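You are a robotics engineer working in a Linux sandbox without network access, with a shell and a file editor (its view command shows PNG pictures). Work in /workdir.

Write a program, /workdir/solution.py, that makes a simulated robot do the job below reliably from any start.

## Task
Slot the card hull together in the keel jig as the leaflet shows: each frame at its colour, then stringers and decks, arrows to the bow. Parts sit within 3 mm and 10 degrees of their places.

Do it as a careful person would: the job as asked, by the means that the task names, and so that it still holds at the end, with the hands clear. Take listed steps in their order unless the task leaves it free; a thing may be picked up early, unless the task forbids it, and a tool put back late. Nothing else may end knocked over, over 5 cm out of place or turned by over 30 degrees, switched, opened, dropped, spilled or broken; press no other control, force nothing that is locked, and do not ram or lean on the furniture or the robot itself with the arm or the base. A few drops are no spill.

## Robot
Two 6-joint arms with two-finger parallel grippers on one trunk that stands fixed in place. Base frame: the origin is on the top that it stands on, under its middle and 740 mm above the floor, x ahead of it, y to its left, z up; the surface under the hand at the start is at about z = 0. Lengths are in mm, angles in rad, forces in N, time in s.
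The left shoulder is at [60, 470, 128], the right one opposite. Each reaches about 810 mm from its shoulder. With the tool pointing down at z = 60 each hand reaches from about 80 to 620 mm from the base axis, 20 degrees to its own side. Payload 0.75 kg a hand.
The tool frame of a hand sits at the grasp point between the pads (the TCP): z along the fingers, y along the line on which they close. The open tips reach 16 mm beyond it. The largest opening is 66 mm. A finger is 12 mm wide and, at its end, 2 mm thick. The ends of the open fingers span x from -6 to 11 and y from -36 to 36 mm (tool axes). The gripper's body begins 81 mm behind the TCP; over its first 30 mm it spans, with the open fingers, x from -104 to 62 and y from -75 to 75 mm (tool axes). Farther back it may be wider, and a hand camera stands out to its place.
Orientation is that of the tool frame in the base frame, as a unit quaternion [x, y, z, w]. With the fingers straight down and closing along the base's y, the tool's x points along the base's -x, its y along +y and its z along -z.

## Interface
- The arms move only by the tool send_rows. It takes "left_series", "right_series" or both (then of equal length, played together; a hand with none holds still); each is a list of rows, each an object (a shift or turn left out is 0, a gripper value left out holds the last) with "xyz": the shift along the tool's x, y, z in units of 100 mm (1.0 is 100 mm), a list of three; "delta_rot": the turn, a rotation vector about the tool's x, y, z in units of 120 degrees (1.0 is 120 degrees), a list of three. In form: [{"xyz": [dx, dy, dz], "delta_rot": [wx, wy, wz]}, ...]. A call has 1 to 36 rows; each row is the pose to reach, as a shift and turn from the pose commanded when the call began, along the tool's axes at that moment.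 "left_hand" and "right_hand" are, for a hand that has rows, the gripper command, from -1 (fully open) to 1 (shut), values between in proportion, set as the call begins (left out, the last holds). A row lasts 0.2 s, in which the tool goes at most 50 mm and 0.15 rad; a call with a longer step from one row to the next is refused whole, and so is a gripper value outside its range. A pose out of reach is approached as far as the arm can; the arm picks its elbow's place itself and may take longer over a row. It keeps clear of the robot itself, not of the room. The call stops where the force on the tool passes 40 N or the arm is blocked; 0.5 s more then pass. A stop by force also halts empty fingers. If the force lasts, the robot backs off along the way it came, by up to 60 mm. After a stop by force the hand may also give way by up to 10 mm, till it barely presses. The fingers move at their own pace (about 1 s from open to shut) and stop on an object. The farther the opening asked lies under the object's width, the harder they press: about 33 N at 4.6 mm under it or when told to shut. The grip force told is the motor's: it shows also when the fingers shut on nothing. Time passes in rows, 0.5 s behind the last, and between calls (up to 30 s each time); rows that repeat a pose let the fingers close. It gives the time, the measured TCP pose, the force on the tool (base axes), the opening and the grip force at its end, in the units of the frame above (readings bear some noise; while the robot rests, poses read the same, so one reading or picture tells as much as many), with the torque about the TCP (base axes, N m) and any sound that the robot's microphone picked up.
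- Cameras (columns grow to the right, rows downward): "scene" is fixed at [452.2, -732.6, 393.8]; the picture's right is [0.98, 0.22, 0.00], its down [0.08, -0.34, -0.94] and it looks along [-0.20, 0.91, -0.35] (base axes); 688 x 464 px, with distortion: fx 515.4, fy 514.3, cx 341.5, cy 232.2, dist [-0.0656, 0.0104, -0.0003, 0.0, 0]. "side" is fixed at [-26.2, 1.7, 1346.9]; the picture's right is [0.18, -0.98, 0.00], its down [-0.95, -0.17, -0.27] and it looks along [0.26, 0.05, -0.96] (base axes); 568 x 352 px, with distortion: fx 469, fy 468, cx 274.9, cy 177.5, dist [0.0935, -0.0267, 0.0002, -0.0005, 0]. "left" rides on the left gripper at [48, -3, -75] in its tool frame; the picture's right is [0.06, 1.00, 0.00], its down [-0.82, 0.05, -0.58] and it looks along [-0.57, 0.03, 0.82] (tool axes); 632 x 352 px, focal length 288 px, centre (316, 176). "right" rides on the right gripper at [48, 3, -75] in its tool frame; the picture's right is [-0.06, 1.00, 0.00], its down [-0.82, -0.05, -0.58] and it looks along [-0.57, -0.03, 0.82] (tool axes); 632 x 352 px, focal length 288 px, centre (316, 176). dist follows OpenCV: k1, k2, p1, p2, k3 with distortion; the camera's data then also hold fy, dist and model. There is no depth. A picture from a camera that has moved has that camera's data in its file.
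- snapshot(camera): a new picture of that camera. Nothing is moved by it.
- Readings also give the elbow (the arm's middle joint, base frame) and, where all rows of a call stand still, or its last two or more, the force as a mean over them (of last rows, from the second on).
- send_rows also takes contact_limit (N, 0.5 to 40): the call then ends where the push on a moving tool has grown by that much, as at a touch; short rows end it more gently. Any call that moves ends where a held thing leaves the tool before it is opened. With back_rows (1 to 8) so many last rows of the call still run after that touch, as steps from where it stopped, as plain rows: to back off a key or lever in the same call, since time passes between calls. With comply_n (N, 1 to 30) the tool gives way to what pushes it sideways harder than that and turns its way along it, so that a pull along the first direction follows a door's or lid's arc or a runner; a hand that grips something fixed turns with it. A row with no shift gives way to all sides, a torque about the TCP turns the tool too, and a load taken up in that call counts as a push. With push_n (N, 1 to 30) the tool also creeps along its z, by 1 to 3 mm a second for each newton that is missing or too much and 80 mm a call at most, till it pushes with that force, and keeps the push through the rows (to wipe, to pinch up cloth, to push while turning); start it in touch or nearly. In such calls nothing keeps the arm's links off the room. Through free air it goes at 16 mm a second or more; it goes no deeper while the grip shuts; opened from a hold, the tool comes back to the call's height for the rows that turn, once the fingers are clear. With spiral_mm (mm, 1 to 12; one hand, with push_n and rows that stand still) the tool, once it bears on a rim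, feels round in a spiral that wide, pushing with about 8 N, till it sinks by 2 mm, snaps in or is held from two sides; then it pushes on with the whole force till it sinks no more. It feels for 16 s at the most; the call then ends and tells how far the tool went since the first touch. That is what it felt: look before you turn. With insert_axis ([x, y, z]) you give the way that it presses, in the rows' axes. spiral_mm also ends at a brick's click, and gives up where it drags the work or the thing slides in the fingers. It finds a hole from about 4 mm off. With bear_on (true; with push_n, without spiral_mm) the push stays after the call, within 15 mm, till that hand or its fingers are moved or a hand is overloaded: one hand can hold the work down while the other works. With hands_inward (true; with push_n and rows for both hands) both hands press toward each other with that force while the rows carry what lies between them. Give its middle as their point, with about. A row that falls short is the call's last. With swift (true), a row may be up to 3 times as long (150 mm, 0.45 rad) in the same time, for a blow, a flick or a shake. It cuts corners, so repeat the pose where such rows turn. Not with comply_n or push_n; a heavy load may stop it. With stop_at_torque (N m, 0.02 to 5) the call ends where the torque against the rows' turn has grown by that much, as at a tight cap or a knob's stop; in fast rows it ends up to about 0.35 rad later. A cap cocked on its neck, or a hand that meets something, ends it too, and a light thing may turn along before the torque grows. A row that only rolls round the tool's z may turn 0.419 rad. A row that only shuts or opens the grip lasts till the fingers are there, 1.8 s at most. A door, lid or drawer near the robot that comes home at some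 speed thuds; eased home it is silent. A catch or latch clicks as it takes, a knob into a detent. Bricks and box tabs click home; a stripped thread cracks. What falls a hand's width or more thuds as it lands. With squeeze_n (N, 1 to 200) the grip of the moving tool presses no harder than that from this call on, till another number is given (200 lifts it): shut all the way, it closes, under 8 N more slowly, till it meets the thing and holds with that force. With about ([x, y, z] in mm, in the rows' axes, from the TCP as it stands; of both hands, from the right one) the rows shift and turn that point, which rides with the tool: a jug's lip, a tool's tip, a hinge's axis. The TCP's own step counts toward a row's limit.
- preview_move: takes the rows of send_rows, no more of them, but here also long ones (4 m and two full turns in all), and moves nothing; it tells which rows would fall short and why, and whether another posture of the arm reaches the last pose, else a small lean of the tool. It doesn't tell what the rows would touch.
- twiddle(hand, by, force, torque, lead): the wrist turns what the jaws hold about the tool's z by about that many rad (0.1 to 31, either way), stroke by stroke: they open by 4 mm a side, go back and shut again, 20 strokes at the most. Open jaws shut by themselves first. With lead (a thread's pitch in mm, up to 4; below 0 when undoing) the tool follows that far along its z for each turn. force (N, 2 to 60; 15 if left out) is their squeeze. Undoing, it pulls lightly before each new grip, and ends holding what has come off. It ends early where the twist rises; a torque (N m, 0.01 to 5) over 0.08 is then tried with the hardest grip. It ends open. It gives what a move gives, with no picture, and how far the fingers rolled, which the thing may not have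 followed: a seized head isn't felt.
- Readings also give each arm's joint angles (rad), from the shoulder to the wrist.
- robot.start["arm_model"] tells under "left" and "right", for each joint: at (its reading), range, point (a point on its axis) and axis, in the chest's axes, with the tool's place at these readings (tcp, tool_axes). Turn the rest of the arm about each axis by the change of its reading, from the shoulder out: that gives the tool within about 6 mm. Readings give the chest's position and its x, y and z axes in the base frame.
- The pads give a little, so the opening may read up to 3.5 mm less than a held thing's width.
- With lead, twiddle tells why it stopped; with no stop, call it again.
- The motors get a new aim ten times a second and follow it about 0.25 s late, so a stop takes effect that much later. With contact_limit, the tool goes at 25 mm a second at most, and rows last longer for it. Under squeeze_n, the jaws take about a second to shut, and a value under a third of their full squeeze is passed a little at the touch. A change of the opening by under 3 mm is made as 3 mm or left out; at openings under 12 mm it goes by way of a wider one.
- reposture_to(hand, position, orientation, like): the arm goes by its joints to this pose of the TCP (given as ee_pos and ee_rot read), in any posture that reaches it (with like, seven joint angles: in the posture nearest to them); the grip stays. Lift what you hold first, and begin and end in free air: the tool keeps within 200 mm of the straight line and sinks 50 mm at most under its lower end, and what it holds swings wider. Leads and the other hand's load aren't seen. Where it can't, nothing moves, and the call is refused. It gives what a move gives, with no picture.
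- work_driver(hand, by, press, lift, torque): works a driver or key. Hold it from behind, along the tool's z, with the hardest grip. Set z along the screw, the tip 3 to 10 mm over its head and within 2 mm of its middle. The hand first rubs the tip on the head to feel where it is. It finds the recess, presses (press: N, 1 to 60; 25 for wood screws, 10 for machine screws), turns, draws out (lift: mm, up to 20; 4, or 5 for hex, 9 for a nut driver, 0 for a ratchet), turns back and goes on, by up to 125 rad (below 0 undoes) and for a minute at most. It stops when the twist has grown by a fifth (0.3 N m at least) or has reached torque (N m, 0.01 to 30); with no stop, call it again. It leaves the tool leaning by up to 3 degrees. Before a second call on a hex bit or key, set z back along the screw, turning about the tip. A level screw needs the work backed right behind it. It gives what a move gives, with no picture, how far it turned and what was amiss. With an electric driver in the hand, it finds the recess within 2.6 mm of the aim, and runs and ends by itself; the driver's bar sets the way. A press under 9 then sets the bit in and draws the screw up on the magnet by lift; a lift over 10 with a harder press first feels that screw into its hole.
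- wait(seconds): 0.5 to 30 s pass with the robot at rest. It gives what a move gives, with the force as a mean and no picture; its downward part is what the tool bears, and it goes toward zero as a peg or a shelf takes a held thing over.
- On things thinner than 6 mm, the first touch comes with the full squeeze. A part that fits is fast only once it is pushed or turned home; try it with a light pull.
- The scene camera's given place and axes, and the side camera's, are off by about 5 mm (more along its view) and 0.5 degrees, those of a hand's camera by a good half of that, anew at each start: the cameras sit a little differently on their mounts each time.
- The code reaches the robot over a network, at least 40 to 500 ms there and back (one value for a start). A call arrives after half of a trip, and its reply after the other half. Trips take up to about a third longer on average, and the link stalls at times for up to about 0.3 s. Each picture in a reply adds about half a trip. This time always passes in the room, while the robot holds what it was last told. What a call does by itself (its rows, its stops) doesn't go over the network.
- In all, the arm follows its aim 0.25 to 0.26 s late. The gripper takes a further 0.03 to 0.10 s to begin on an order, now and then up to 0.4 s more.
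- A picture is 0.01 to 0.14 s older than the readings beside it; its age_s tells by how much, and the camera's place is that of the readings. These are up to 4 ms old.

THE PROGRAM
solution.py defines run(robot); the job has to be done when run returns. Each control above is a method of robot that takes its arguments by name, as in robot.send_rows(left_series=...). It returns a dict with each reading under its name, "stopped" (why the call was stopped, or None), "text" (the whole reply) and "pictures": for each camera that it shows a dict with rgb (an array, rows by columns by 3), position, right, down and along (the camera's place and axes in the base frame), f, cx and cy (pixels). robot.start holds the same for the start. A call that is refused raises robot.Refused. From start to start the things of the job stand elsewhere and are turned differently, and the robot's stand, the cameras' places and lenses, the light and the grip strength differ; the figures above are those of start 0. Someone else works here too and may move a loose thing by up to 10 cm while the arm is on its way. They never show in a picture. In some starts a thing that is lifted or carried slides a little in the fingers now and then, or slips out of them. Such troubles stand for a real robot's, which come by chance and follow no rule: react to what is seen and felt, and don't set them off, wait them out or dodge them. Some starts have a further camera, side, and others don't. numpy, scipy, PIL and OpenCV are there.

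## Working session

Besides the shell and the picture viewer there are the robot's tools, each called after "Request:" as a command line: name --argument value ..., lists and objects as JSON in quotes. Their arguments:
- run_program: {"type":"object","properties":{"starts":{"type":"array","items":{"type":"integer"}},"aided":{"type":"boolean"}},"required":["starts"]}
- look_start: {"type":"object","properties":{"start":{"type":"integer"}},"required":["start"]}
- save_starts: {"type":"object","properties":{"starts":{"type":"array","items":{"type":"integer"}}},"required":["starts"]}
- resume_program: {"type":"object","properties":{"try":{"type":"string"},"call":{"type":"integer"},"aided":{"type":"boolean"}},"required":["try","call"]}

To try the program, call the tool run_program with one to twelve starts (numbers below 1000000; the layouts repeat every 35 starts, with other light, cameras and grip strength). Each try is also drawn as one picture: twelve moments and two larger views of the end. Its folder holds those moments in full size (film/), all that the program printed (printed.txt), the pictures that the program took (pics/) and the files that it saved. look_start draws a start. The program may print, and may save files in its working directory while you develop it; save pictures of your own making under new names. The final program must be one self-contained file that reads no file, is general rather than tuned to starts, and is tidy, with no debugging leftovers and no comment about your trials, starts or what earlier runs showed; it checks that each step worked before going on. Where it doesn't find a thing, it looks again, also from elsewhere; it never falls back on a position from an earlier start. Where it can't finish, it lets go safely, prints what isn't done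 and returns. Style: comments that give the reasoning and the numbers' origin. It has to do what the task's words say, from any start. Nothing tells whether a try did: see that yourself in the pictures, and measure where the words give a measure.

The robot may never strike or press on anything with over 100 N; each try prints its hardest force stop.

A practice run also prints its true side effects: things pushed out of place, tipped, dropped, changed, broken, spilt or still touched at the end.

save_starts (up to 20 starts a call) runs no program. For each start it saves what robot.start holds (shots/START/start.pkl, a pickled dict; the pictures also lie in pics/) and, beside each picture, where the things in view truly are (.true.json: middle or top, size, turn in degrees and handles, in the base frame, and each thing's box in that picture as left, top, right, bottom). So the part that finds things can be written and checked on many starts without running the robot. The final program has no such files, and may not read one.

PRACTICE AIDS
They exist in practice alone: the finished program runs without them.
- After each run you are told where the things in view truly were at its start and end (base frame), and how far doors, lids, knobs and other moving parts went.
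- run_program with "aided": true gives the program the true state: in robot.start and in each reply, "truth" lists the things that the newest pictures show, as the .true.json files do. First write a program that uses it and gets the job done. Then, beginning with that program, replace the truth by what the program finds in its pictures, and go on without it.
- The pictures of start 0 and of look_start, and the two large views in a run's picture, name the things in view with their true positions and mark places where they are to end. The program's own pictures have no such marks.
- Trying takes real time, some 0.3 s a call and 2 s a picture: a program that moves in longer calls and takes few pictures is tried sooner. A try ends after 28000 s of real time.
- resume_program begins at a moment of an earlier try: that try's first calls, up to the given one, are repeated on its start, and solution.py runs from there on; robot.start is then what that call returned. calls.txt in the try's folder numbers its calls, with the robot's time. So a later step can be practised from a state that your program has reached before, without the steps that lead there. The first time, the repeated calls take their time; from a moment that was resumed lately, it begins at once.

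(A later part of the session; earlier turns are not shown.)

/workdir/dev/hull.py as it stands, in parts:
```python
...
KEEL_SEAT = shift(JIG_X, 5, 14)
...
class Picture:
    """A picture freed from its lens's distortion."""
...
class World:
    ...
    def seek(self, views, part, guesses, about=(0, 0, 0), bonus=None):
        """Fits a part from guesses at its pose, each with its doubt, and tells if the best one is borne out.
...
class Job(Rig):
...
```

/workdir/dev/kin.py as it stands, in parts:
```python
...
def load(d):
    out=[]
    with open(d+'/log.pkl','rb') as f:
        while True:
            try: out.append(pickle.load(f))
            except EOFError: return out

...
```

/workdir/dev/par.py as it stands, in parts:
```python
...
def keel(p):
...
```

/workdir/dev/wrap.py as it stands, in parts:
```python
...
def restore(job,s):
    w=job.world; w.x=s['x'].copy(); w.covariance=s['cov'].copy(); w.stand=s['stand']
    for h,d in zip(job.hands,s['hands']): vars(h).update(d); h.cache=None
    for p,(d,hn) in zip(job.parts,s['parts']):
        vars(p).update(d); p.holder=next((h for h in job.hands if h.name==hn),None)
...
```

```bash
cd /workdir; for s in 0 5 13 30; do echo == $s; grep "TROUBLE\|!!\|FEEL\|SEEK FAILED\|FIT_IN" runs/007_start$s/printed.txt | cut -c1-110 | tr '\n' ';' | sed 's/FIT_IN//g'; echo; done; awk '/FIT_IN.*bow deck/,0' runs/007_start5/printed.txt | cut -c1-210 | head -120
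```

```text
== 0
 [c0] keel;FEEL_IN [c30] left keel  ; [c40] red frame; [c68] orange frame; [c98] yellow frame; [c126] green frame; [c154] teal frame; [c185] blue frame; [c213] purple frame; [c242] pink frame; [c270] black frame; [c300] far stringer;TROUBLE the far stringer does not go in; [c350] far stringer; [c368] far stringer; [c397] far stringer;TROUBLE the far stringer does not go in;TROUBLE the far stringer is not in its place;
== 5
 [c0] keel;FEEL_IN [c22] left keel  ; [c32] red frame; [c60] orange frame; [c88] yellow frame; [c116] green frame; [c145] teal frame; [c174] blue frame; [c203] purple frame; [c231] pink frame; [c259] black frame;FEEL_IN [c278] right black frame  ;FEEL_IN [c289] right black frame  ; [c300] far stringer; [c329] near stringer; [c356] bow deck;      SEEK FAILED bow deck;TROUBLE the cameras do not make out the bow deck in the hand; [c419] bow deck;      SEEK FAILED bow deck;TROUBLE the cameras do not make out the bow deck in the hand; [c423] bow deck;      SEEK FAILED bow deck;TROUBLE the cameras do not make out the bow deck in the hand; [c427] bow deck;FEEL_IN [c436] left bow deck  ;FEEL_IN [c446] left bow deck  ;      SEEK FAILED bow deck;TROUBLE the cameras do not make out the bow deck in the hand;TROUBLE the bow deck is not in its place;
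== 13
 [c0] keel;FEEL_IN [c21] left keel  ;FEEL_IN [c31] left keel  ;FEEL_IN [c34] left keel  ;FEEL_IN [c44] left keel  ;FEEL_IN [c47] left keel  ;FEEL_IN [c57] left keel  ; [c68] red frame; [c95] orange frame; [c123] yellow frame; [c152] green frame; [c180] teal frame; [c208] blue frame; [c236] purple frame; [c266] pink frame;FEEL_IN [c285] right pink frame  ; [c296] black frame;FEEL_IN [c318] right black frame  ; [c329] far stringer; [c357] far stringer; [c402] far stringer; [c429] far stringer;TROUBLE the far stringer does not go in;TROUBLE the far stringer is not in its place;
== 30
 [c0] keel;FEEL_IN [c19] left keel  ;FEEL_IN [c30] left keel  ;FEEL_IN [c40] left keel  ;FEEL_IN [c43] left keel  ; [c53] red frame; [c80] orange frame; [c108] yellow frame; [c137] green frame; [c165] teal frame; [c194] blue frame; [c222] purple frame; [c250] pink frame; [c279] black frame; [c308] far stringer; [c345] far stringer; [c372] far stringer; [c400] far stringer;TROUBLE the far stringer is not in its place;
FIT_IN [c356] bow deck
LOCATE [c356] bow deck
   462.2 c357 l 21 to [ 40.6 344.9 259.5] miss [-0.1 -0.3 -0.  -0.1  0.3 -0.4] open 65.9 F [-14.   3. -11.]
      see 137l 0.70/613 0.1s (1.4 0.3)
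   465.8 c359 l 11 to [-189.3  274.6  258.7] miss [ 2.1  0.7 -1.7 -0.2  0.3  0.1] open 65.9 F [ 7. -9.  7.]
      see 138l 0.71/389 0.1s (1.1 0.1)
   469.2 c361 l 10 to [-159.    74.6  258.9] miss [-0.9 -1.9 -0.3  0.2  0.2  0.1] open 65.9 F [ -4.  15. -11.]
      see 139l 0.69/638 0.1s (0.9 0.1)
   474.7 c363 l 21 to [  0.4 494.8 259.3] miss [-0.7 -0.9 -2.  -0.1 -0.2 -0.1] open 65.9 F [-12.  -4.  -8.]
      see 140l 0.72/332 0.0s (0.6 0.3)
   478.8 c365 l 15 to [150.8 215.  260. ] miss [-2.   0.9 -0.3  0.  -0.2 -0.1] open 65.9 F [-23.  13. -14.]
      see 141l 0.68/534 0.1s (1.1 0.1)
   483.5 c367 r 18 to [ -21.4 -460.7  263.5] miss [-2.8 -0.9 -0.7  0.   0.   0. ] open 65.9 F [-10.  -5. -10.]
      see 142r 0.60/214 0.0s (1.6 0.3)
INSPECT [c368] bow deck
   486.4 c369 r  9 to [  -8.6 -324.8  142.8] miss [ 2.3 -0.6 -0.   0.2 -0.1  0.1] open 65.9 F [-10. -10.  -3.]
      see 143r 0.72/381 0.0s (1.1 0.3)
      see 143r 0.72/381 0.1s (0.2 0.0) | bow 0.74/107 by [-0.3 -1.3  0.3 -0.   0.1 -1.5] at [  21.9 -292.2    0.3] -113.0
      see 143r 0.72/383 0.1s (0.1 0.0) | bow 0.47/111 by [ 1.   1.3  0.1  0.  -0.  -1.6] at [   1.7 -283.4    0.1] 66.9
      see 143r 0.72/382 0.1s (0.1 0.0) | bow 0.21/122 by [ 9.9  1.1  0.   0.  -0.  -0.7] at [  25.7 -283.4    0. ] 67.8
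      see 143r 0.72/382 0.1s (0.1 0.0) | bow 0.23/115 by [-3.3 -2.3 -0.   0.  -0.  -1.9] at [  13.  -279.6   -0. ] -23.4
      see 143r 0.72/382 0.1s (0.1 0.0) | bow 0.27/109 by [-1.1  2.5 -0.   0.   0.  -0.7] at [   8.9 -301.8   -0. ] 157.7
      ->  at [  21.9 -292.2    0.3] -113.0 bonus 0.0
PASS_ON [c370] bow deck
PICK [c370] right bow deck  grasp [  0.  -11.    8.5] z [0.0, -0.17, -0.98]
   493.0 c371 r 21 to [  11.3 -287.7  104.1] miss [ 0.8  0.6 -0.6 -0.3  0.1 -0. ] open 65.9 F [-12.  -7.  -3.]
      see 144r 0.69/289 0.1s (1.2 0.1) | bow 0.69/109 by [ 0.2  0.2  0.3 -0.2 -0.1 -0. ] at [  22.1 -292.5    0.6] -113.0
   495.2 c373 r  6 to [  11.6 -288.    50.3] miss [ 1.2  0.8 -1.3 -0.3  0.3  0.2] open 41.7 F [3. 1. 6.]
      see 145r 0.69/180 0.1s (0.3 0.2) | bow 0.65/155 by [-0.2 -0.3  0.   0.2  0.  -0.1] at [  21.9 -292.2    0.6] -113.1
   497.1 c375 r  4 to [  11.3 -287.7   25.3] miss [ 0.7  0.8 -0.9  0.1  0.1  0.3] open 41.7 F [3. 2. 6.]
      see 146r 0.68/148 0.0s (0.2 0.1)
   498.5 c377 r  2 to [  11.3 -287.6   25.2] miss [ 0.3  0.5 -1.7 -0.2  0.2  0.1] open 41.7 F [10.  8. -5.]
   500.2 c378 r  5 to [  11.6 -287.2   23.4] miss [ 0.5 -0.   0.1  0.1 -0.2 -0. ] open 21.1 F [-1. -1.  0.]
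   501.8 c379 r  5 to [  12.1 -287.2   48.5] miss [ 0.3 -0.6 -0.4 -0.3 -0.   0.2] open 21.1 F [ 0. -0. -9.]
   503.7 c380 r  6 to [  12.3 -287.8  114.1] miss [-0.6 -1.4 -0.  -0.3 -0.  -0.2] open 21.1 F [-0. -1. -9.]
   507.2 c381 r 13 to [ -0.  -57.7 110.9] miss [ 0.4 -1.4  2.4 -0.1 -0.3  0.2] open 21.1 F [-12. -22.  -6.]
   510.1 c382 l 10 to [  2.5 127.6 143.3] miss [ 2.2 -0.3  1.6  0.3 -0.3 -0.5] open 65.9 F [14. -6. -0.]
      see 147l 148r 0.72/513 0.67/285 0.1s (1.1 0.2) (0.9 0.2) | bow 0.70/61 0.59/131 by [ 0.3 -0.5 -0.6  0.2 -0.1  0.1] at [  1.1 -69.   90.4] -179.7
   513.0 c385 r  7 to [  0.3 -58.3  53.5] miss [-0.7  0.7 -0.7  0.  -0.1  0.1] open 21.1 F [2. 4. 5.]
   514.4 c386 r  4 to [  0.3 -58.3  44. ] miss [-0.9  1.   1.   0.   0.2  0.2] open 21.1 F [ 4.  8. 10.]
   515.3 c387 r  1 to [ -0.6 -57.3  45. ] miss [-0.   0.1  0.2 -0.  -0.   0. ] open 21.1 F [ 2.  2. -1.]
LET_GO [c387] right bow deck
   517.2 c388 r  5 to [ -0.6 -57.2  45.2] miss [-0.2  0.3  0.3  0.2  0.  -0. ] open 35.9 F [-2. -6. -2.]
   518.5 c389 r  3 to [ -0.8 -56.9  60.5] miss [ 0.   0.2  1.6  0.1 -0.1  0. ] open 35.9 F [ 1.  2. -8.]
   520.2 c390 r  5 to [ -0.8 -56.6 114.1] miss [-0.5  0.6  0.9  0.   0.2  0.3] open 35.9 F [-2. -2. -8.]
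      see 149l 150r 0.73/439 0.69/526 0.1s (0.3 0.0) (0.2 0.0) | bow 0.71/65 0.74/117 by [-0.2 -0.9 -0.3 -0.3  0.   0. ] at [ -0.8 -67.1  21.4] -179.8
   523.5 c393 r  9 to [-116.9 -176.8  198.2] miss [ 0.5  0.1  2.4  0.1 -0.5  0.2] open 65.9 F [ 7. 11.  3.]
PICK [c393] left bow deck  grasp [  0.  -11.    8.5] z [0.0, 0.0, -1.0]
   526.2 c394 l 10 to [ -0.7 -59.5 103.8] miss [ 1.6  1.1  2.1 -0.1  0.  -0. ] open 65.9 F [-14.  24.  -5.]
      see 151l 0.71/542 0.1s (0.8 0.1) | bow 0.71/132 by [-0.1  0.3 -0.1  0.3 -0.   0. ] at [ -0.7 -67.4  21.2] -179.8
   528.0 c396 l  4 to [ -0.6 -59.7  70.5] miss [ 0.2 -0.6  2.   0.3 -0.   0.1] open 42.1 F [ 4. -5.  8.]
      see 152l 0.71/484 0.1s (0.2 0.1) | bow 0.69/161 by [-0.1  0.2 -0.2  0.1  0.  -0. ] at [ -0.6 -67.6  21. ] -179.8
   530.1 c398 l  5 to [ -0.6 -59.8  45.3] miss [-0.2 -0.1  0.3  0.1 -0.2 -0. ] open 42.1 F [ 4. -6.  5.]
      see 153l 0.73/435 0.0s (0.3 0.0)
   532.1 c400 l  5 to [ -1.3 -58.3  45.9] miss [-1.  -0.5  0.2  0.2  0.3 -0.1] open 21.1 F [-5.  9.  0.]
   533.8 c401 l  5 to [ -2.2 -58.9  71.1] miss [-0.8  1.2 -1.  -0.   0.  -0.1] open 21.1 F [-1.  2. -9.]
   535.5 c402 l  5 to [ -3.  -57.6 113.8] miss [-0.6 -1.  -0.6 -0.  -0.1 -0.1] open 21.1 F [-1.  4. -8.]
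   542.8 c403 l 33 to [-117.7  152.   112.9] miss [-0.3 -0.7 -0.5 -0.2  0.2 -0.3] open 21.1 F [  7. -13.   1.]
   545.3 c404 r  9 to [-116.9    7.9  182.1] miss [-1.5 -1.1 -0.6  0.1 -0.1  0. ] open 65.9 F [ -6. -18.  -5.]
      see 154r 155l 0.67/450 0.74/303 0.1s (0.3 0.1) (1.0 0.2) | bow 0.42/77 0.58/139 by [-0.2  1.1 -2.6  2.7 -0.1  0.1] off [ 1.   1.6 19.9  2.7  0.1  0.6]
      see 154r 155l 0.67/451 0.74/310 0.1s (0.4 0.1) (1.1 0.2) | bow 0.41/77 0.59/143 by [-0.3  1.3 -2.8  2.8 -0.1  0.1] off [ 1.   1.8 19.8  2.8  0.2  0.5]
      see 154r 155l 0.66/449 0.74/300 0.1s (0.4 0.1) (1.2 0.2) | bow 0.40/78 0.60/142 by [-0.3  1.3 -2.8  2.9 -0.1  0.1] off [ 1.   1.9 19.8  2.9  0.2  0.5]
      see 154r 155l 0.67/449 0.74/300 0.1s (0.4 0.1) (1.2 0.2) | bow 0.43/82 0.43/160 by [-0.1 -5.3  2.7  3.5  0.2  0. ] off [ 1.2 -4.7 25.1  3.5  0.4  0.4]
SET_IN [c406] left bow deck
   547.6 c407 l  3 to [-117.7  158.6  101.5] miss [-2.1 -1.2  0.4  0.1 -0.1 -0.1] open 21.1 F [  6. -12.   1.]
      see 156r 157l 0.66/442 0.74/354 0.1s (0.1 0.0) (0.2 0.0) | bow 0.44/80 0.44/159 by [-0.  -0.  -0.1 -0.2 -0.   0. ] off [-0.8 -1.  13.8  0.3 -0.3 -0. ]
      see 156r 157l 0.66/442 0.74/354 0.1s (0.1 0.0) (0.2 0.0) | bow 0.44/80 0.44/159 by [-0.  -0.1 -0.1 -0.2  0.   0. ] off [-0.8 -1.  13.8  0.2 -0.2 -0. ]
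      see 156r 157l 0.66/442 0.74/353 0.1s (0.1 0.0) (0.2 0.0) | bow 0.44/80 0.44/159 by [-0.1 -0.  -0.1 -0.1 -0.   0. ] off [-0.8 -1.  13.8  0.3 -0.2 -0. ]
      see 156r 157l 0.67/444 0.74/353 0.1s (0.2 0.0) (0.4 0.1) | bow 0.66/73 0.57/143 by [-0.1  4.7 -2.5 -3.7 -0.   0.1] off [-0.9  3.7 11.4 -3.2 -0.3  0.1]
   549.6 c410 l  2 to [-117.6  152.3  103.5] miss [-1.1  0.4 -0.5 -0.1 -0.3  0.1] open 21.1 F [-6. 12. -5.]
   551.1 c411 l  4 to [-117.6  152.3   91.5] miss [-1.4 -0.6 -0.3 -0.   0.1  0.1] open 21.1 F [ 1. -3.  8.]
   552.2 c412 l  2 to [-117.6  152.3   88.5] miss [-0.4 -0.5  0.6 -0.   0.1 -0.1] open 21.1 F [-1. -0. 11.]
   553.1 c413 l  1 to [-118.   151.7   89.1] miss [ 0.  -0.  -0.  -0.2 -0.   0. ] open 21.1 F [ 1. -2.  1.]
      see 158r 159l 0.66/424 0.74/371 0.1s (0.5 0.1) (0.4 0.1) | bow 0.54/55 0.58/118 by [ 0.2  1.  -1.4  1.  -0.   0.4] off [ 0.2  1.  -2.1  1.1 -0.6  0.2]
      see 158r 159l 0.66/424 0.74/370 0.1s (0.5 0.1) (0.4 0.1) | bow 0.55/55 0.55/119 by [ 0.   1.5 -2.3  1.5  0.1  0.2] off [ 0.1  1.5 -3.1  1.5 -0.5  0.1]
   555.4 c416 l  4 to [-117.1  151.3  106. ] miss [-0.8  0.2  0.3  0.1  0.  -0.2] open 21.1 F [ -1.  -1. -11.]
      see 160r 161l 0.67/430 0.75/360 0.1s (0.4 0.1) (0.2 0.0) | bow 0.41/79 0.56/144 by [-0.1  0.1 -0.8  1.3  0.  -0.2] off [ 0.8  0.6 13.2  1.6  0.4 -0.4]
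      see 160r 161l 0.68/430 0.75/360 0.1s (0.4 0.1) (0.2 0.0) | bow 0.41/79 0.57/143 by [-0.1  0.2 -0.8  1.4  0.1 -0.2] off [ 0.8  0.7 13.1  1.6  0.4 -0.4]
      see 160r 161l 0.68/430 0.75/360 0.1s (0.5 0.1) (0.2 0.0) | bow 0.41/78 0.57/143 by [-0.1  0.2 -0.9  1.4  0.1 -0.2] off [ 0.8  0.7 13.1  1.6  0.4 -0.4]
      see 160r 161l 0.67/430 0.75/360 0.1s (0.4 0.1) (0.2 0.0) | bow 0.41/79 0.57/143 by [-0.1  0.2 -0.8  1.4  0.1 -0.2] off [ 0.9  0.7 13.2  1.6  0.4 -0.4]
      SEEK FAILED bow deck
TROUBLE the cameras do not make out the bow deck in the hand
the cameras do not make out the bow deck in the hand; trying again
RECOVER [c418] bow deck
   557.6 c419 l  2 to [-116.7  151.6  115.5] miss [-1.   0.4  0.7 -0.2  0.1 -0.1] open 21.1 F [ -1.  -1. -11.]
FIT_IN [c419] bow deck
   558.7 c420 l  2 to [-117.1  151.3  115. ] miss [ 0.2 -0.1  1.3 -0.1 -0.1  0.1] open 21.1 F [-0. -0.  6.]
   559.7 c421 r  1 to [-116.4    7.7  182.1] miss [ 0.8 -1.4  0.9  0.2  0.2 -0.1] open 65.9 F [ 8. 21.  4.]
      see 162r 163l 0.66/445 0.74/328 0.1s (0.3 0.1) (0.6 0.0) | bow 0.39/77 0.56/144 by [-0.1 -0.  -0.5  1.2  0.  -0.2] off [ 1.6  0.3 23.   1.3  0.4 -0. ]
      see 162r 163l 0.66/445 0.74/328 0.1s (0.3 0.1) (0.6 0.0) | bow 0.38/77 0.56/143 by [-0.1  0.  -0.5  1.3  0.  -0.2] off [ 1.6  0.3 23.   1.3  0.4 -0. ]
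      see 162r 163l 0.66/443 0.74/327 0.1s (0.3 0.1) (0.6 0.0) | bow 0.38/76 0.56/144 by [-0.1  0.  -0.5  1.3  0.  -0.2] off [ 1.6  0.3 22.9  1.3  0.4 -0. ]
      see 162r 163l 0.67/443 0.74/327 0.1s (0.3 0.1) (0.6 0.0) | bow 0.41/82 0.44/153 by [-0.  -6.5  4.9  1.9  0.2 -0.3] off [ 1.8 -6.2 28.3  2.   0.6 -0.1]
      SEEK FAILED bow deck
TROUBLE the cameras do not make out the bow deck in the hand
the cameras do not make out the bow deck in the hand; trying again
RECOVER [c423] bow deck
FIT_IN [c423] bow deck
   561.8 c424 l  2 to [-117.1  151.3  115. ] miss [-0.5  0.5  0.4  0.  -0.   0. ] open 21.1 F [ 2. -1.  8.]
   562.7 c425 r  1 to [-116.4    7.7  182.1] miss [-0.6 -0.  -3.3 -0.2  0.   0.1] open 65.9 F [ -6. -18.  -5.]
      see 164r 165l 0.67/459 0.74/328 0.1s (0.4 0.1) (0.3 0.1) | bow 0.37/77 0.56/143 by [-0.1  0.  -0.6  1.3  0.  -0.2] off [ 1.2  0.8 22.   1.5  0.6 -0.1]
      see 164r 165l 0.67/459 0.74/328 0.1s (0.4 0.1) (0.3 0.1) | bow 0.37/77 0.56/143 by [-0.1  0.1 -0.6  1.3  0.  -0.2] off [ 1.2  0.8 22.   1.5  0.6 -0.1]
      see 164r 165l 0.67/459 0.74/327 0.1s (0.4 0.1) (0.3 0.1) | bow 0.33/77 0.57/143 by [-0.1  0.1 -0.8  1.4 -0.  -0.2] off [ 1.2  0.9 21.9  1.6  0.5 -0.2]
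      see 164r 165l 0.67/458 0.74/327 0.1s (0.4 0.1) (0.3 0.1) | bow 0.37/77 0.57/143 by [-0.1  0.1 -0.7  1.4  0.  -0.2] off [ 1.2  0.8 22.   1.5  0.6 -0.2]
      SEEK FAILED bow deck
TROUBLE the cameras do not make out the bow deck in the hand
the cameras do not make out the bow deck in the hand; trying again
RECOVER [c427] bow deck
FIT_IN [c427] bow deck
   564.8 c428 l  2 to [-117.1  151.3  115. ] miss [-1.   0.1 -0.3 -0.2  0.1 -0.3] open 21.1 F [ 1. -4.  3.]
   565.8 c429 r  1 to [-116.4    7.7  182.1] miss [-0.3  0.1  0.3 -0.2 -0.  -0.2] open 65.9 F [ 0.  4. -7.]
      see 166r 167l 0.68/426 0.74/354 0.1s (0.5 0.1) (0.2 0.1) | bow 0.43/78 0.57/142 by [-0.1  0.  -0.7  1.3  0.1 -0.2] off [ 0.8  0.3 21.5  1.3  0.8 -0.5]
      see 166r 167l 0.68/425 0.74/354 0.1s (0.5 0.1) (0.2 0.1) | bow 0.42/78 0.57/143 by [-0.1  0.1 -0.7  1.3  0.1 -0.3] off [ 0.8  0.3 21.5  1.3  0.7 -0.5]
      see 166r 167l 0.68/427 0.74/355 0.1s (0.5 0.1) (0.2 0.1) | bow 0.42/78 0.57/144 by [-0.1  0.1 -0.8  1.3  0.1 -0.3] off [ 0.8  0.3 21.4  1.3  0.7 -0.5]
      see 166r 167l 0.68/427 0.74/354 0.1s (0.5 0.1) (0.2 0.1) | bow 0.42/78 0.57/143 by [-0.1  0.1 -0.7  1.3  0.  -0.3] off [ 0.8  0.3 21.4  1.3  0.7 -0.5]
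SET_IN [c431] left bow deck
   568.2 c432 l  3 to [-117.8  151.8  106.9] miss [ 0.1 -0.9  0.1 -0.   0.2 -0. ] open 21.1 F [  8. -13.   2.]
      see 168r 169l 0.68/410 0.74/366 0.1s (0.1 0.0) (0.4 0.0) | bow 0.43/78 0.58/143 by [-0.   0.1 -0.1  0.2 -0.  -0. ] off [ 1.4 -0.4 13.4  0.4  0.1 -0. ]
      see 168r 169l 0.68/410 0.74/366 0.1s (0.1 0.0) (0.4 0.0) | bow 0.45/78 0.57/143 by [-0.   0.1 -0.1  0.2 -0.1 -0. ] off [ 1.4 -0.4 13.4  0.4  0.1  0. ]
      see 168r 169l 0.68/410 0.74/366 0.1s (0.1 0.0) (0.4 0.0) | bow 0.45/78 0.57/143 by [-0.   0.1 -0.1  0.2 -0.1 -0. ] off [ 1.4 -0.4 13.4  0.4  0.1 -0. ]
      see 168r 169l 0.68/411 0.74/366 0.1s (0.1 0.0) (0.4 0.0) | bow 0.43/78 0.57/144 by [-0.   0.1 -0.1  0.2 -0.  -0. ] off [ 1.3 -0.4 13.4  0.4  0.1 -0. ]
```

```bash
cd /workdir; cat > dev/m.py <<'E'
# montage: m.py out cols [crop=x0,y0,x1,y1] [scale=s] files...
import sys,cv2,numpy as np
out,cols=sys.argv[1],int(sys.argv[2]); crop=None; sc=1; ims=[]
for a in sys.argv[3:]:
    if a.startswith('crop='): crop=None if a=='crop=' else list(map(int,a[5:].split(',')))
    elif a.startswith('scale='): sc=float(a[6:])
    else:
        im=cv2.imread(a)
        if crop: im=im[crop[1]:crop[3],crop[0]:crop[2]]
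        im=cv2.resize(im,None,fx=sc,fy=sc,interpolation=cv2.INTER_AREA if sc<1 else cv2.INTER_CUBIC)
        cv2.putText(im,a.split('/')[-1][:-4],(4,14),0,0.5,(0,255,255),1); ims.append(im)
h=max(i.shape[0] for i in ims); w=max(i.shape[1] for i in ims)
ims=[cv2.copyMakeBorder(i,0,h-i.shape[0],0,w-i.shape[1],0) for i in ims]
while len(ims)%cols: ims.append(np.zeros_like(ims[0]))
cv2.imwrite(out,np.vstack([np.hstack(ims[i:i+cols]) for i in range(0,len(ims),cols)]))
E
R=runs/007_start5/ov; python3 dev/m.py v/a.png 2 crop=332,0,932,480 scale=1.3 $R/156_right.jpg $R/157_left.jpg $R/168_right.jpg $R/169_left.jpg; awk '/FIT_IN.*keel/,/FIT_IN.*red/' runs/007_start13/printed.txt | cut -c1-190 | sed -n 8,60p
```

```text
      see 3l 0.74/273 0.1s (0.3 0.0)
    12.2 c8 l  5 to [138.2  48.9  52.4] miss [-0.3 -0.4  1.   0.1  0.  -0. ] open 2.9 F [-13.  10.  -4.]
    13.9 c9 l  5 to [137.9  48.4  78.4] miss [-0.5  0.  -1.6  0.1  0.3  0.1] open 2.9 F [ 1. -0. -8.]
    15.7 c10 l  6 to [137.3  48.5 134.7] miss [-1.  -0.3  0.5 -0.2  0.  -0.1] open 2.9 F [-22.  18.  -7.]
    19.0 c11 l 13 to [-118.    48.9  134.1] miss [ 0.5  0.4 -2.1  0.1  0.2  0.2] open 2.9 F [  7. -14.   1.]
    23.7 c13 r 16 to [-297.7 -177.   145.6] miss [-1.  -0.5  0.4 -0.1  0.4 -0.3] open 66.0 F [-0.  2.  6.]
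      see 4r 5l 0.73/606 0.73/389 0.2s (6.5 0.4) (1.7 0.2) | keel 0.67/180 0.74/138 by [-0.1 -0.1  1.1 -0.1  0.1  0. ] off [-0.1  2.7 73.8 -0.1  0.1  0.1]
SET_IN [c15] left keel
    26.6 c16 l  8 to [-117.9   49.    82. ] miss [ 0.1 -0.9  0.3  0.2 -0.1  0.1] open 2.9 F [ 2. -1.  6.]
      see 6r 7l 0.69/371 0.74/361 0.1s (0.1 0.0) (0.2 0.1) | keel 0.69/247 0.72/138 by [ 0.1  0.1 -0.1  0.1 -0.1  0. ] off [ 1.2 -0.3 22.6  0.2 -0.3  0.1]
    28.3 c19 l  2 to [-117.9   48.9   82. ] miss [-0.7 -0.7 -0.3  0.   0.3  0.2] open 2.9 F [  6. -14.  -2.]
    30.2 c20 l  6 to [-117.9   49.    65.5] miss [-0.6 -1.   0.4 -0.1 -0.1 -0.1] open 2.9 F [-1.  0.  8.]
    31.7 c21 l  4 to [-117.9   49.    57. ] miss [-0.4 -0.7  7.4 -0.2 -0.2 -0.1] open 2.9 F [ 0. -2. 24.]
FEEL_IN [c21] left keel  
    38.7 c22 l 32 to [-117.9   48.9   62.2] miss [-0.6 -0.1  1.7  0.1  0.1  0.1] open 2.9 F [-1.  2. 10.]
    40.0 c23 l  3 to [-117.9   49.    57. ] miss [-0.3 -0.1  6.7 -0.1 -0.1 -0.1] open 2.9 F [-5.  6. 21.]
    40.8 c24 l  1 to [-118.3   48.9   63.7] miss [-0.1 -0.1  0.4 -0.1  0.1 -0. ] open 2.9 F [-4.  6. -1.]
      see 8r 9l 0.71/301 0.73/361 0.2s (0.2 0.0) (0.2 0.0) | keel 0.63/241 0.65/134 by [-0.  -1.   1.6 -1.9  0.3  0.1] off [ 0.4 -1.1  6.6 -2.2  0.2 -0. ]
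    43.0 c27 l  4 to [-118.1   48.4   81.9] miss [ 1.5 -0.6  1.4  0.2 -0.  -0.1] open 2.9 F [ 0.  1. -9.]
      see 10r 11l 0.70/378 0.74/346 0.1s (0.1 0.0) (0.4 0.0) | keel 0.71/238 0.70/134 by [-0.2 -0.1  0.1 -0.1  0.1  0. ] off [ 2.  -0.4 24.4  0.   0.  -0.1]
    44.6 c30 l  2 to [-118.    48.5   81.9] miss [ 0.5 -1.5  0.5 -0.2 -0.1  0. ] open 2.9 F [  5. -14.  -2.]
    46.5 c31 l  6 to [-118.    48.5   65.4] miss [-0.1 -1.4  7.7 -0.7 -0.1  0.1] open 2.9 F [ 1. -5. 23.]
FEEL_IN [c31] left keel  
    53.5 c32 l 32 to [-118.    48.5   73. ] miss [-0.4 -3.   0.9 -0.2  0.1 -0.1] open 2.9 F [-2.  6. -0.]
    55.0 c33 l  4 to [-118.    48.5   65.4] miss [-0.6 -1.4  1.2 -0.2 -0.   0.1] open 2.9 F [ 0. -3.  7.]
    56.5 c34 l  4 to [-118.    48.5   56.9] miss [-0.6 -1.2  7.4 -0.6 -0.3  0. ] open 2.9 F [ 0. -5. 22.]
FEEL_IN [c34] left keel  
    63.6 c35 l 32 to [-118.    48.5   63.8] miss [-0.1 -2.   0.9  0.1  0.3  0.1] open 2.9 F [-4.  6.  3.]
    65.0 c36 l  4 to [-118.    48.5   56.9] miss [-0.3 -1.9  7.6 -0.4 -0.2  0.1] open 2.9 F [ 0. -3. 23.]
    65.9 c37 l  1 to [-118.3   46.6   64.5] miss [-0.1  0.   0.1  0.   0.  -0. ] open 2.9 F [-1.  0.  2.]
      see 12r 13l 0.70/306 0.74/349 0.2s (0.1 0.0) (0.2 0.0) | keel 0.66/244 0.66/133 by [-0.1 -1.   1.6 -2.   0.2 -0.1] off [ 0.3 -3.5  7.4 -2.5 -0.1 -0. ]
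    68.0 c40 l  4 to [-118.1   48.    81.8] miss [ 0.6 -1.2  0.4 -0.2 -0.1 -0.1] open 2.9 F [ 0.  1. -9.]
      see 14r 15l 0.71/376 0.73/331 0.1s (0.1 0.0) (0.1 0.0) | keel 0.69/236 0.69/134 by [ 0.  -0.  -0.  -0.  -0.2 -0. ] off [ 1.4 -1.2 23.3 -0.3 -0.3 -0.1]
    69.7 c43 l  2 to [-118.    48.    81.9] miss [ 0.6 -0.3  0.8 -0.2  0.3 -0.1] open 2.9 F [ 0. -3. -0.]
    71.6 c44 l  6 to [-118.    48.    65.4] miss [-0.4 -1.   6.2 -0.1 -0.2  0.1] open 2.9 F [ 0.  0. 19.]
FEEL_IN [c44] left keel  
    78.7 c45 l 32 to [-118.    48.    69.1] miss [-0.5  0.5 -2.9  0.5 -0.  -0. ] open 2.9 F [-1.  0.  3.]
    79.7 c46 l  2 to [-118.    48.    65.4] miss [-0.8 -0.7  0.6  0.1  0.  -0. ] open 2.9 F [ 2. -9. -3.]
    81.2 c47 l  4 to [-118.    48.    56.9] miss [-0.4 -1.5  7.3 -0.6 -0.2 -0. ] open 2.9 F [-1. -2. 24.]
FEEL_IN [c47] left keel  
    88.2 c48 l 32 to [-118.    48.    63.8] miss [-0.2 -1.   0.1  0.5  0.1 -0. ] open 2.9 F [-7. 13. -1.]
    89.5 c49 l  3 to [-118.    48.    56.9] miss [-0.3 -1.1  6.9 -0.2 -0.1 -0. ] open 2.9 F [-0. -3. 24.]
    90.3 c50 l  1 to [-118.3   46.9   63.7] miss [-0.2 -0.   0.3  0.1  0.1  0. ] open 2.9 F [-3.  6. -1.]
      see 16r 17l 0.71/303 0.73/352 0.1s (0.1 0.0) (0.2 0.0) | keel 0.65/236 0.63/137 by [ 0.  -1.   2.1 -2.1  0.   0. ] off [ 0.2 -2.1  7.3 -2.4 -0.1 -0. ]
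    92.4 c53 l  4 to [-118.    47.3   81.4] miss [ 0.6 -1.1  0.7  0.1 -0.2 -0.1] open 2.9 F [ 0.  1. -9.]
      see 18r 19l 0.70/372 0.74/344 0.1s (0.1 0.0) (0.1 0.0) | keel 0.68/226 0.70/138 by [-0.1 -0.  -0.1 -0.1  0.1  0. ] off [ 1.3 -0.9 23.5 -0.1 -0.3 -0.1]
    94.0 c56 l  2 to [-118.    47.3   81.5] miss [-0.5  0.5 -0.6  0.2 -0.2 -0. ] open 2.9 F [  7. -14.  -2.]
    95.7 c57 l  5 to [-118.    47.3   65. ] miss [-0.5 -1.   6.1 -0.3 -0.2 -0.1] open 3.1 F [ 1. -7.  8.]
FEEL_IN [c57] left keel  
   102.8 c58 l 32 to [-118.    47.3   69.2] miss [-0.5  0.9 -2.4  0.5  0.1  0.1] open 2.9 F [-2.  0.  3.]
   103.8 c59 l  2 to [-118.    47.3   65. ] miss [-0.5 -1.1  0.6 -0.3  0.3  0.1] open 2.9 F [ 1. -4.  4.]
   105.3 c60 l  4 to [-118.    47.3   56.5] miss [-0.3 -0.7  1.9  0.1  0.1  0.1] open 2.9 F [ 1. -2. 15.]
   106.2 c61 l  1 to [-118.3   46.7   58.4] miss [-0.1 -0.1  0.1  0.   0.  -0. ] open 2.9 F [-0. -0.  2.]
```

View /workdir/v/a.png

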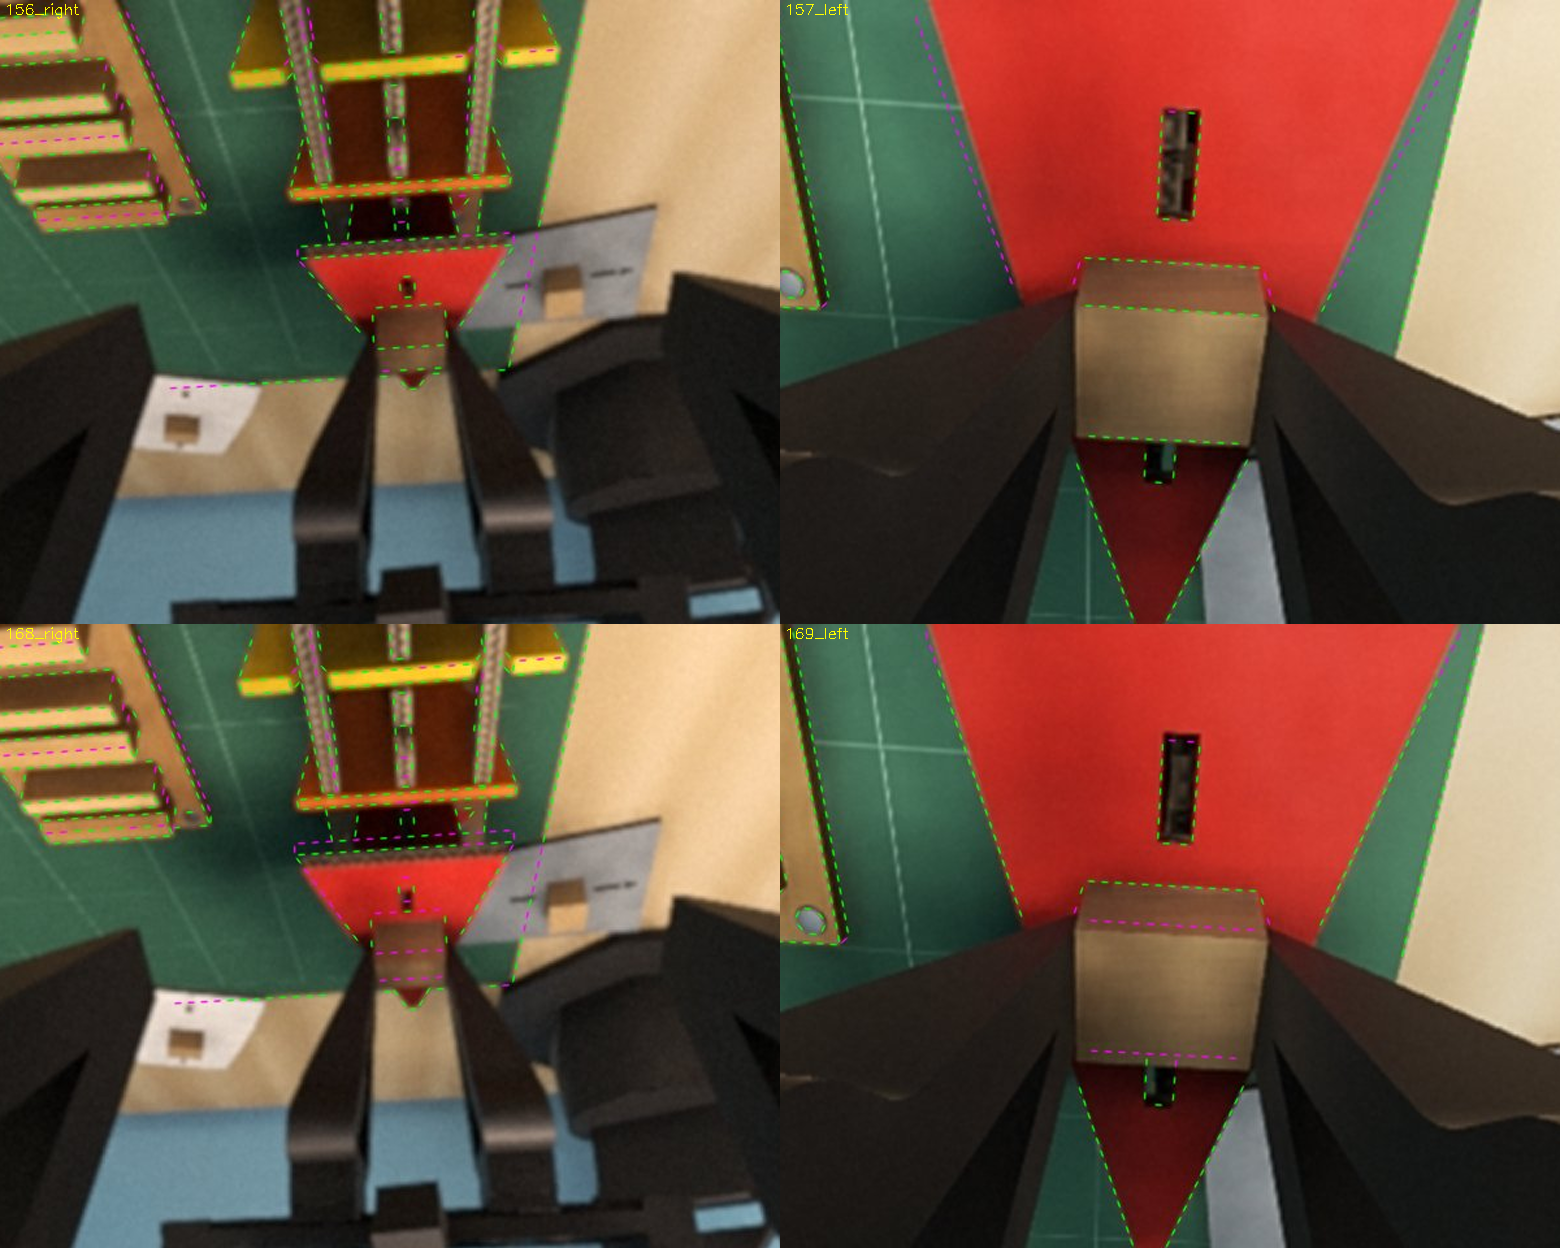

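```bash
cd /workdir/dev; cat > rep.py <<'E'
# replay helpers
import sys; sys.path.insert(0,'/workdir/dev')
import hull as H, wrap, pickle, numpy as np, cv2, os
from hull import *
from kin import load
class Run:
    def __init__(s,folder):
        s.folder=folder; s.L=L=load(folder); s.start=L[0][2]
        if s.start['time']>0.5: s.start=pickle.load(open(folder+'/first.pkl','rb'))
        s.snaps=[r['pictures'][k['camera']] for n,k,r in L if n=='snapshot']; s.names=[k['camera'] for n,k,r in L if n=='snapshot']
        s.seeks=[r for n,k,r in L if n=='note' and k=='seek']
        s.off=0
        if L[0][2]['time']>0.5 and s.seeks:
            k=0
            for n,kk,r in L:
                if n=='snapshot': k+=1
                if n=='note' and kk=='seek': s.off=max(r['no'])-k; break
        class R: start=s.start
        s.job=Job(R)
    def setup(s,seek):
        wrap.restore(s.job,seek['state']); J=s.job
        views=[(Picture(s.snaps[i-1-s.off]),next(h for h in J.hands if h.name==s.names[i-1-s.off])) for i in seek['no']]
        return J,views,next(p for p in J.parts if p.name==seek['part'])
def d6(a,b): return wrap.d6(H,a,b)
E
cat > t7.py <<'E'
from rep import *
for f in sys.argv[1:]:
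    r=Run(f); print(f)
    for k in r.seeks[5::5]:
        wrap.restore(r.job,k['state']); J=r.job; w=J.world
        print(k['no'],k['part'],d6(KEEL_SEAT,J.keel.place),'sd',np.sqrt(np.diag(w.covariance)[J.keel.index])*[1,1,1,57,57,57])
E
python3 t7.py ../runs/007_start13 ../runs/007_start0
```

```text
../runs/007_start13
[10, 11] keel [ 2.1 -0.7 24.3  0.1 -0.1 -0.2] sd [0.3 0.1 0.2 0.1 0.4 0.1]
[20, 21] keel [ 0.4 -0.6 -0.3  0.   0.   0. ] sd [0.3 0.2 0.2 0.1 0.4 0. ]
[29, 30] red frame [ 0.2 -0.5 -0.1  0.  -0.  -0. ] sd [0.2 0.1 0.2 0.1 0.4 0.1]
[38, 39] orange frame [ 0.  -0.6 -0.1  0.   0.3  0. ] sd [0.1 0.1 0.1 0.  0.3 0. ]
[47] yellow frame [-0.1 -0.6 -0.1 -0.   0.3 -0. ] sd [0.1 0.1 0.1 0.  0.1 0. ]
[57] green frame [-0.  -0.  -0.1  0.  -0.1  0. ] sd [0.1 0.1 0.1 0.  0.1 0. ]
[66, 67] green frame [-0.2  0.2 -0.1  0.  -0.1  0. ] sd [0.1 0.1 0.1 0.  0.1 0. ]
[75, 76] teal frame [-0.4  0.2 -0.   0.   0.1 -0. ] sd [0.1 0.1 0.1 0.  0.3 0. ]
[84, 85] blue frame [-0.1  0.2  0.   0.   0.1  0. ] sd [0.1 0.1 0.1 0.  0.3 0. ]
[93, 94] purple frame [-0.   0.4 -0.1  0.  -0.1  0. ] sd [0.1 0.1 0.1 0.  0.3 0. ]
[102] pink frame [-0.   0.5 -0.1  0.  -0.1  0. ] sd [0.1 0.1 0.1 0.  0.1 0. ]
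[112] black frame [-0.1  0.6  0.   0.  -0.1  0. ] sd [0.1 0.1 0.1 0.  0.1 0. ]
[121, 122] black frame [-0.   0.7  0.1  0.1 -0.1  0. ] sd [0.1 0.1 0.1 0.  0.1 0. ]
[130, 131] far stringer [ 0.1  0.6 -0.1  0.  -0.3  0. ] sd [0.2 0.1 0.2 0.  0.3 0. ]
[139, 140] far stringer [-0.1  0.6 -0.2 -0.1  0.  -0.1] sd [0.1 0.1 0.1 0.  0.3 0. ]
[149, 150] far stringer [-0.1  0.7 -0.4 -0.1 -0.1 -0.1] sd [0.2 0.1 0.2 0.  0.3 0. ]
[158, 159] far stringer [-0.2  0.6 -0.4 -0.1  0.1 -0.1] sd [0.1 0.1 0.1 0.  0.3 0. ]
[167, 168] far stringer [-0.1  0.6 -0.4 -0.1  1.5 -0.1] sd [0.1 0.1 0.1 0.  0.3 0. ]
[177, 178] far stringer [-0.1  0.4 -0.7 -0.2  1.5 -0.1] sd [0.2 0.1 0.1 0.  0.3 0. ]
../runs/007_start0
[10, 11] keel [ 0.2 -0.4 25.4 -0.3 -0.3 -0.2] sd [0.2 0.1 0.3 0.1 0.3 0.1]
[19, 20] red frame [-0.  -0.4 -0.  -0.1 -0.2 -0.2] sd [0.2 0.1 0.2 0.1 0.4 0.1]
[28] orange frame [-0.1 -0.5 -0.1  0.   0.5 -0. ] sd [0.1 0.1 0.1 0.  0.1 0. ]
[38] yellow frame [-0.1 -0.2 -0.  -0.   0.3 -0. ] sd [0.1 0.1 0.1 0.  0.1 0. ]
[47, 48] yellow frame [-0.   0.1 -0.   0.   0.4  0. ] sd [0.1 0.1 0.1 0.  0.1 0. ]
[56, 57] green frame [ 0.1  0.3 -0.1 -0.   0.2  0. ] sd [0.1 0.1 0.1 0.  0.3 0. ]
[65, 66] teal frame [-0.1 -0.   0.1 -0.   0.2 -0. ] sd [0.1 0.1 0.1 0.  0.3 0. ]
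[74, 75] blue frame [-0.1 -0.2  0.2  0.   0.3 -0. ] sd [0.1 0.1 0.1 0.  0.3 0. ]
[83] purple frame [-0.1 -0.2  0.2  0.   0.1 -0. ] sd [0.1 0.1 0.1 0.  0.1 0. ]
[93] pink frame [-0.2 -0.3  0.1  0.   0.3  0. ] sd [0.1 0.1 0.1 0.  0.1 0. ]
[102, 103] pink frame [-0.2  0.1  0.2  0.   0.4  0. ] sd [0.1 0.1 0.1 0.  0.1 0. ]
[111, 112] black frame [-0.   0.1  0.2  0.   0.   0. ] sd [0.2 0.1 0.1 0.  0.3 0. ]
[120, 121] far stringer [ 0.   0.3  0.1  0.  -0.   0.1] sd [0.2 0.1 0.1 0.  0.3 0. ]
[130, 131] far stringer [-0.1  0.3 -0.3  0.   0.1  0.1] sd [0.1 0.1 0.2 0.1 0.3 0. ]
[140, 141] far stringer [-0.1  0.2 -0.4 -0.  -0.   0.1] sd [0.1 0.1 0.2 0.1 0.3 0. ]
[149, 150] far stringer [-0.4  0.1 -0.4  0.   0.2  0.2] sd [0.1 0.1 0.1 0.  0.3 0. ]
[158, 159] far stringer [-0.4 -0.1 -0.3  0.   1.   0.2] sd [0.1 0.1 0.1 0.  0.3 0. ]
[168, 169] far stringer [-0.2 -0.1 -0.4 -0.   0.1  0.2] sd [0.2 0.1 0.2 0.  0.3 0. ]
```

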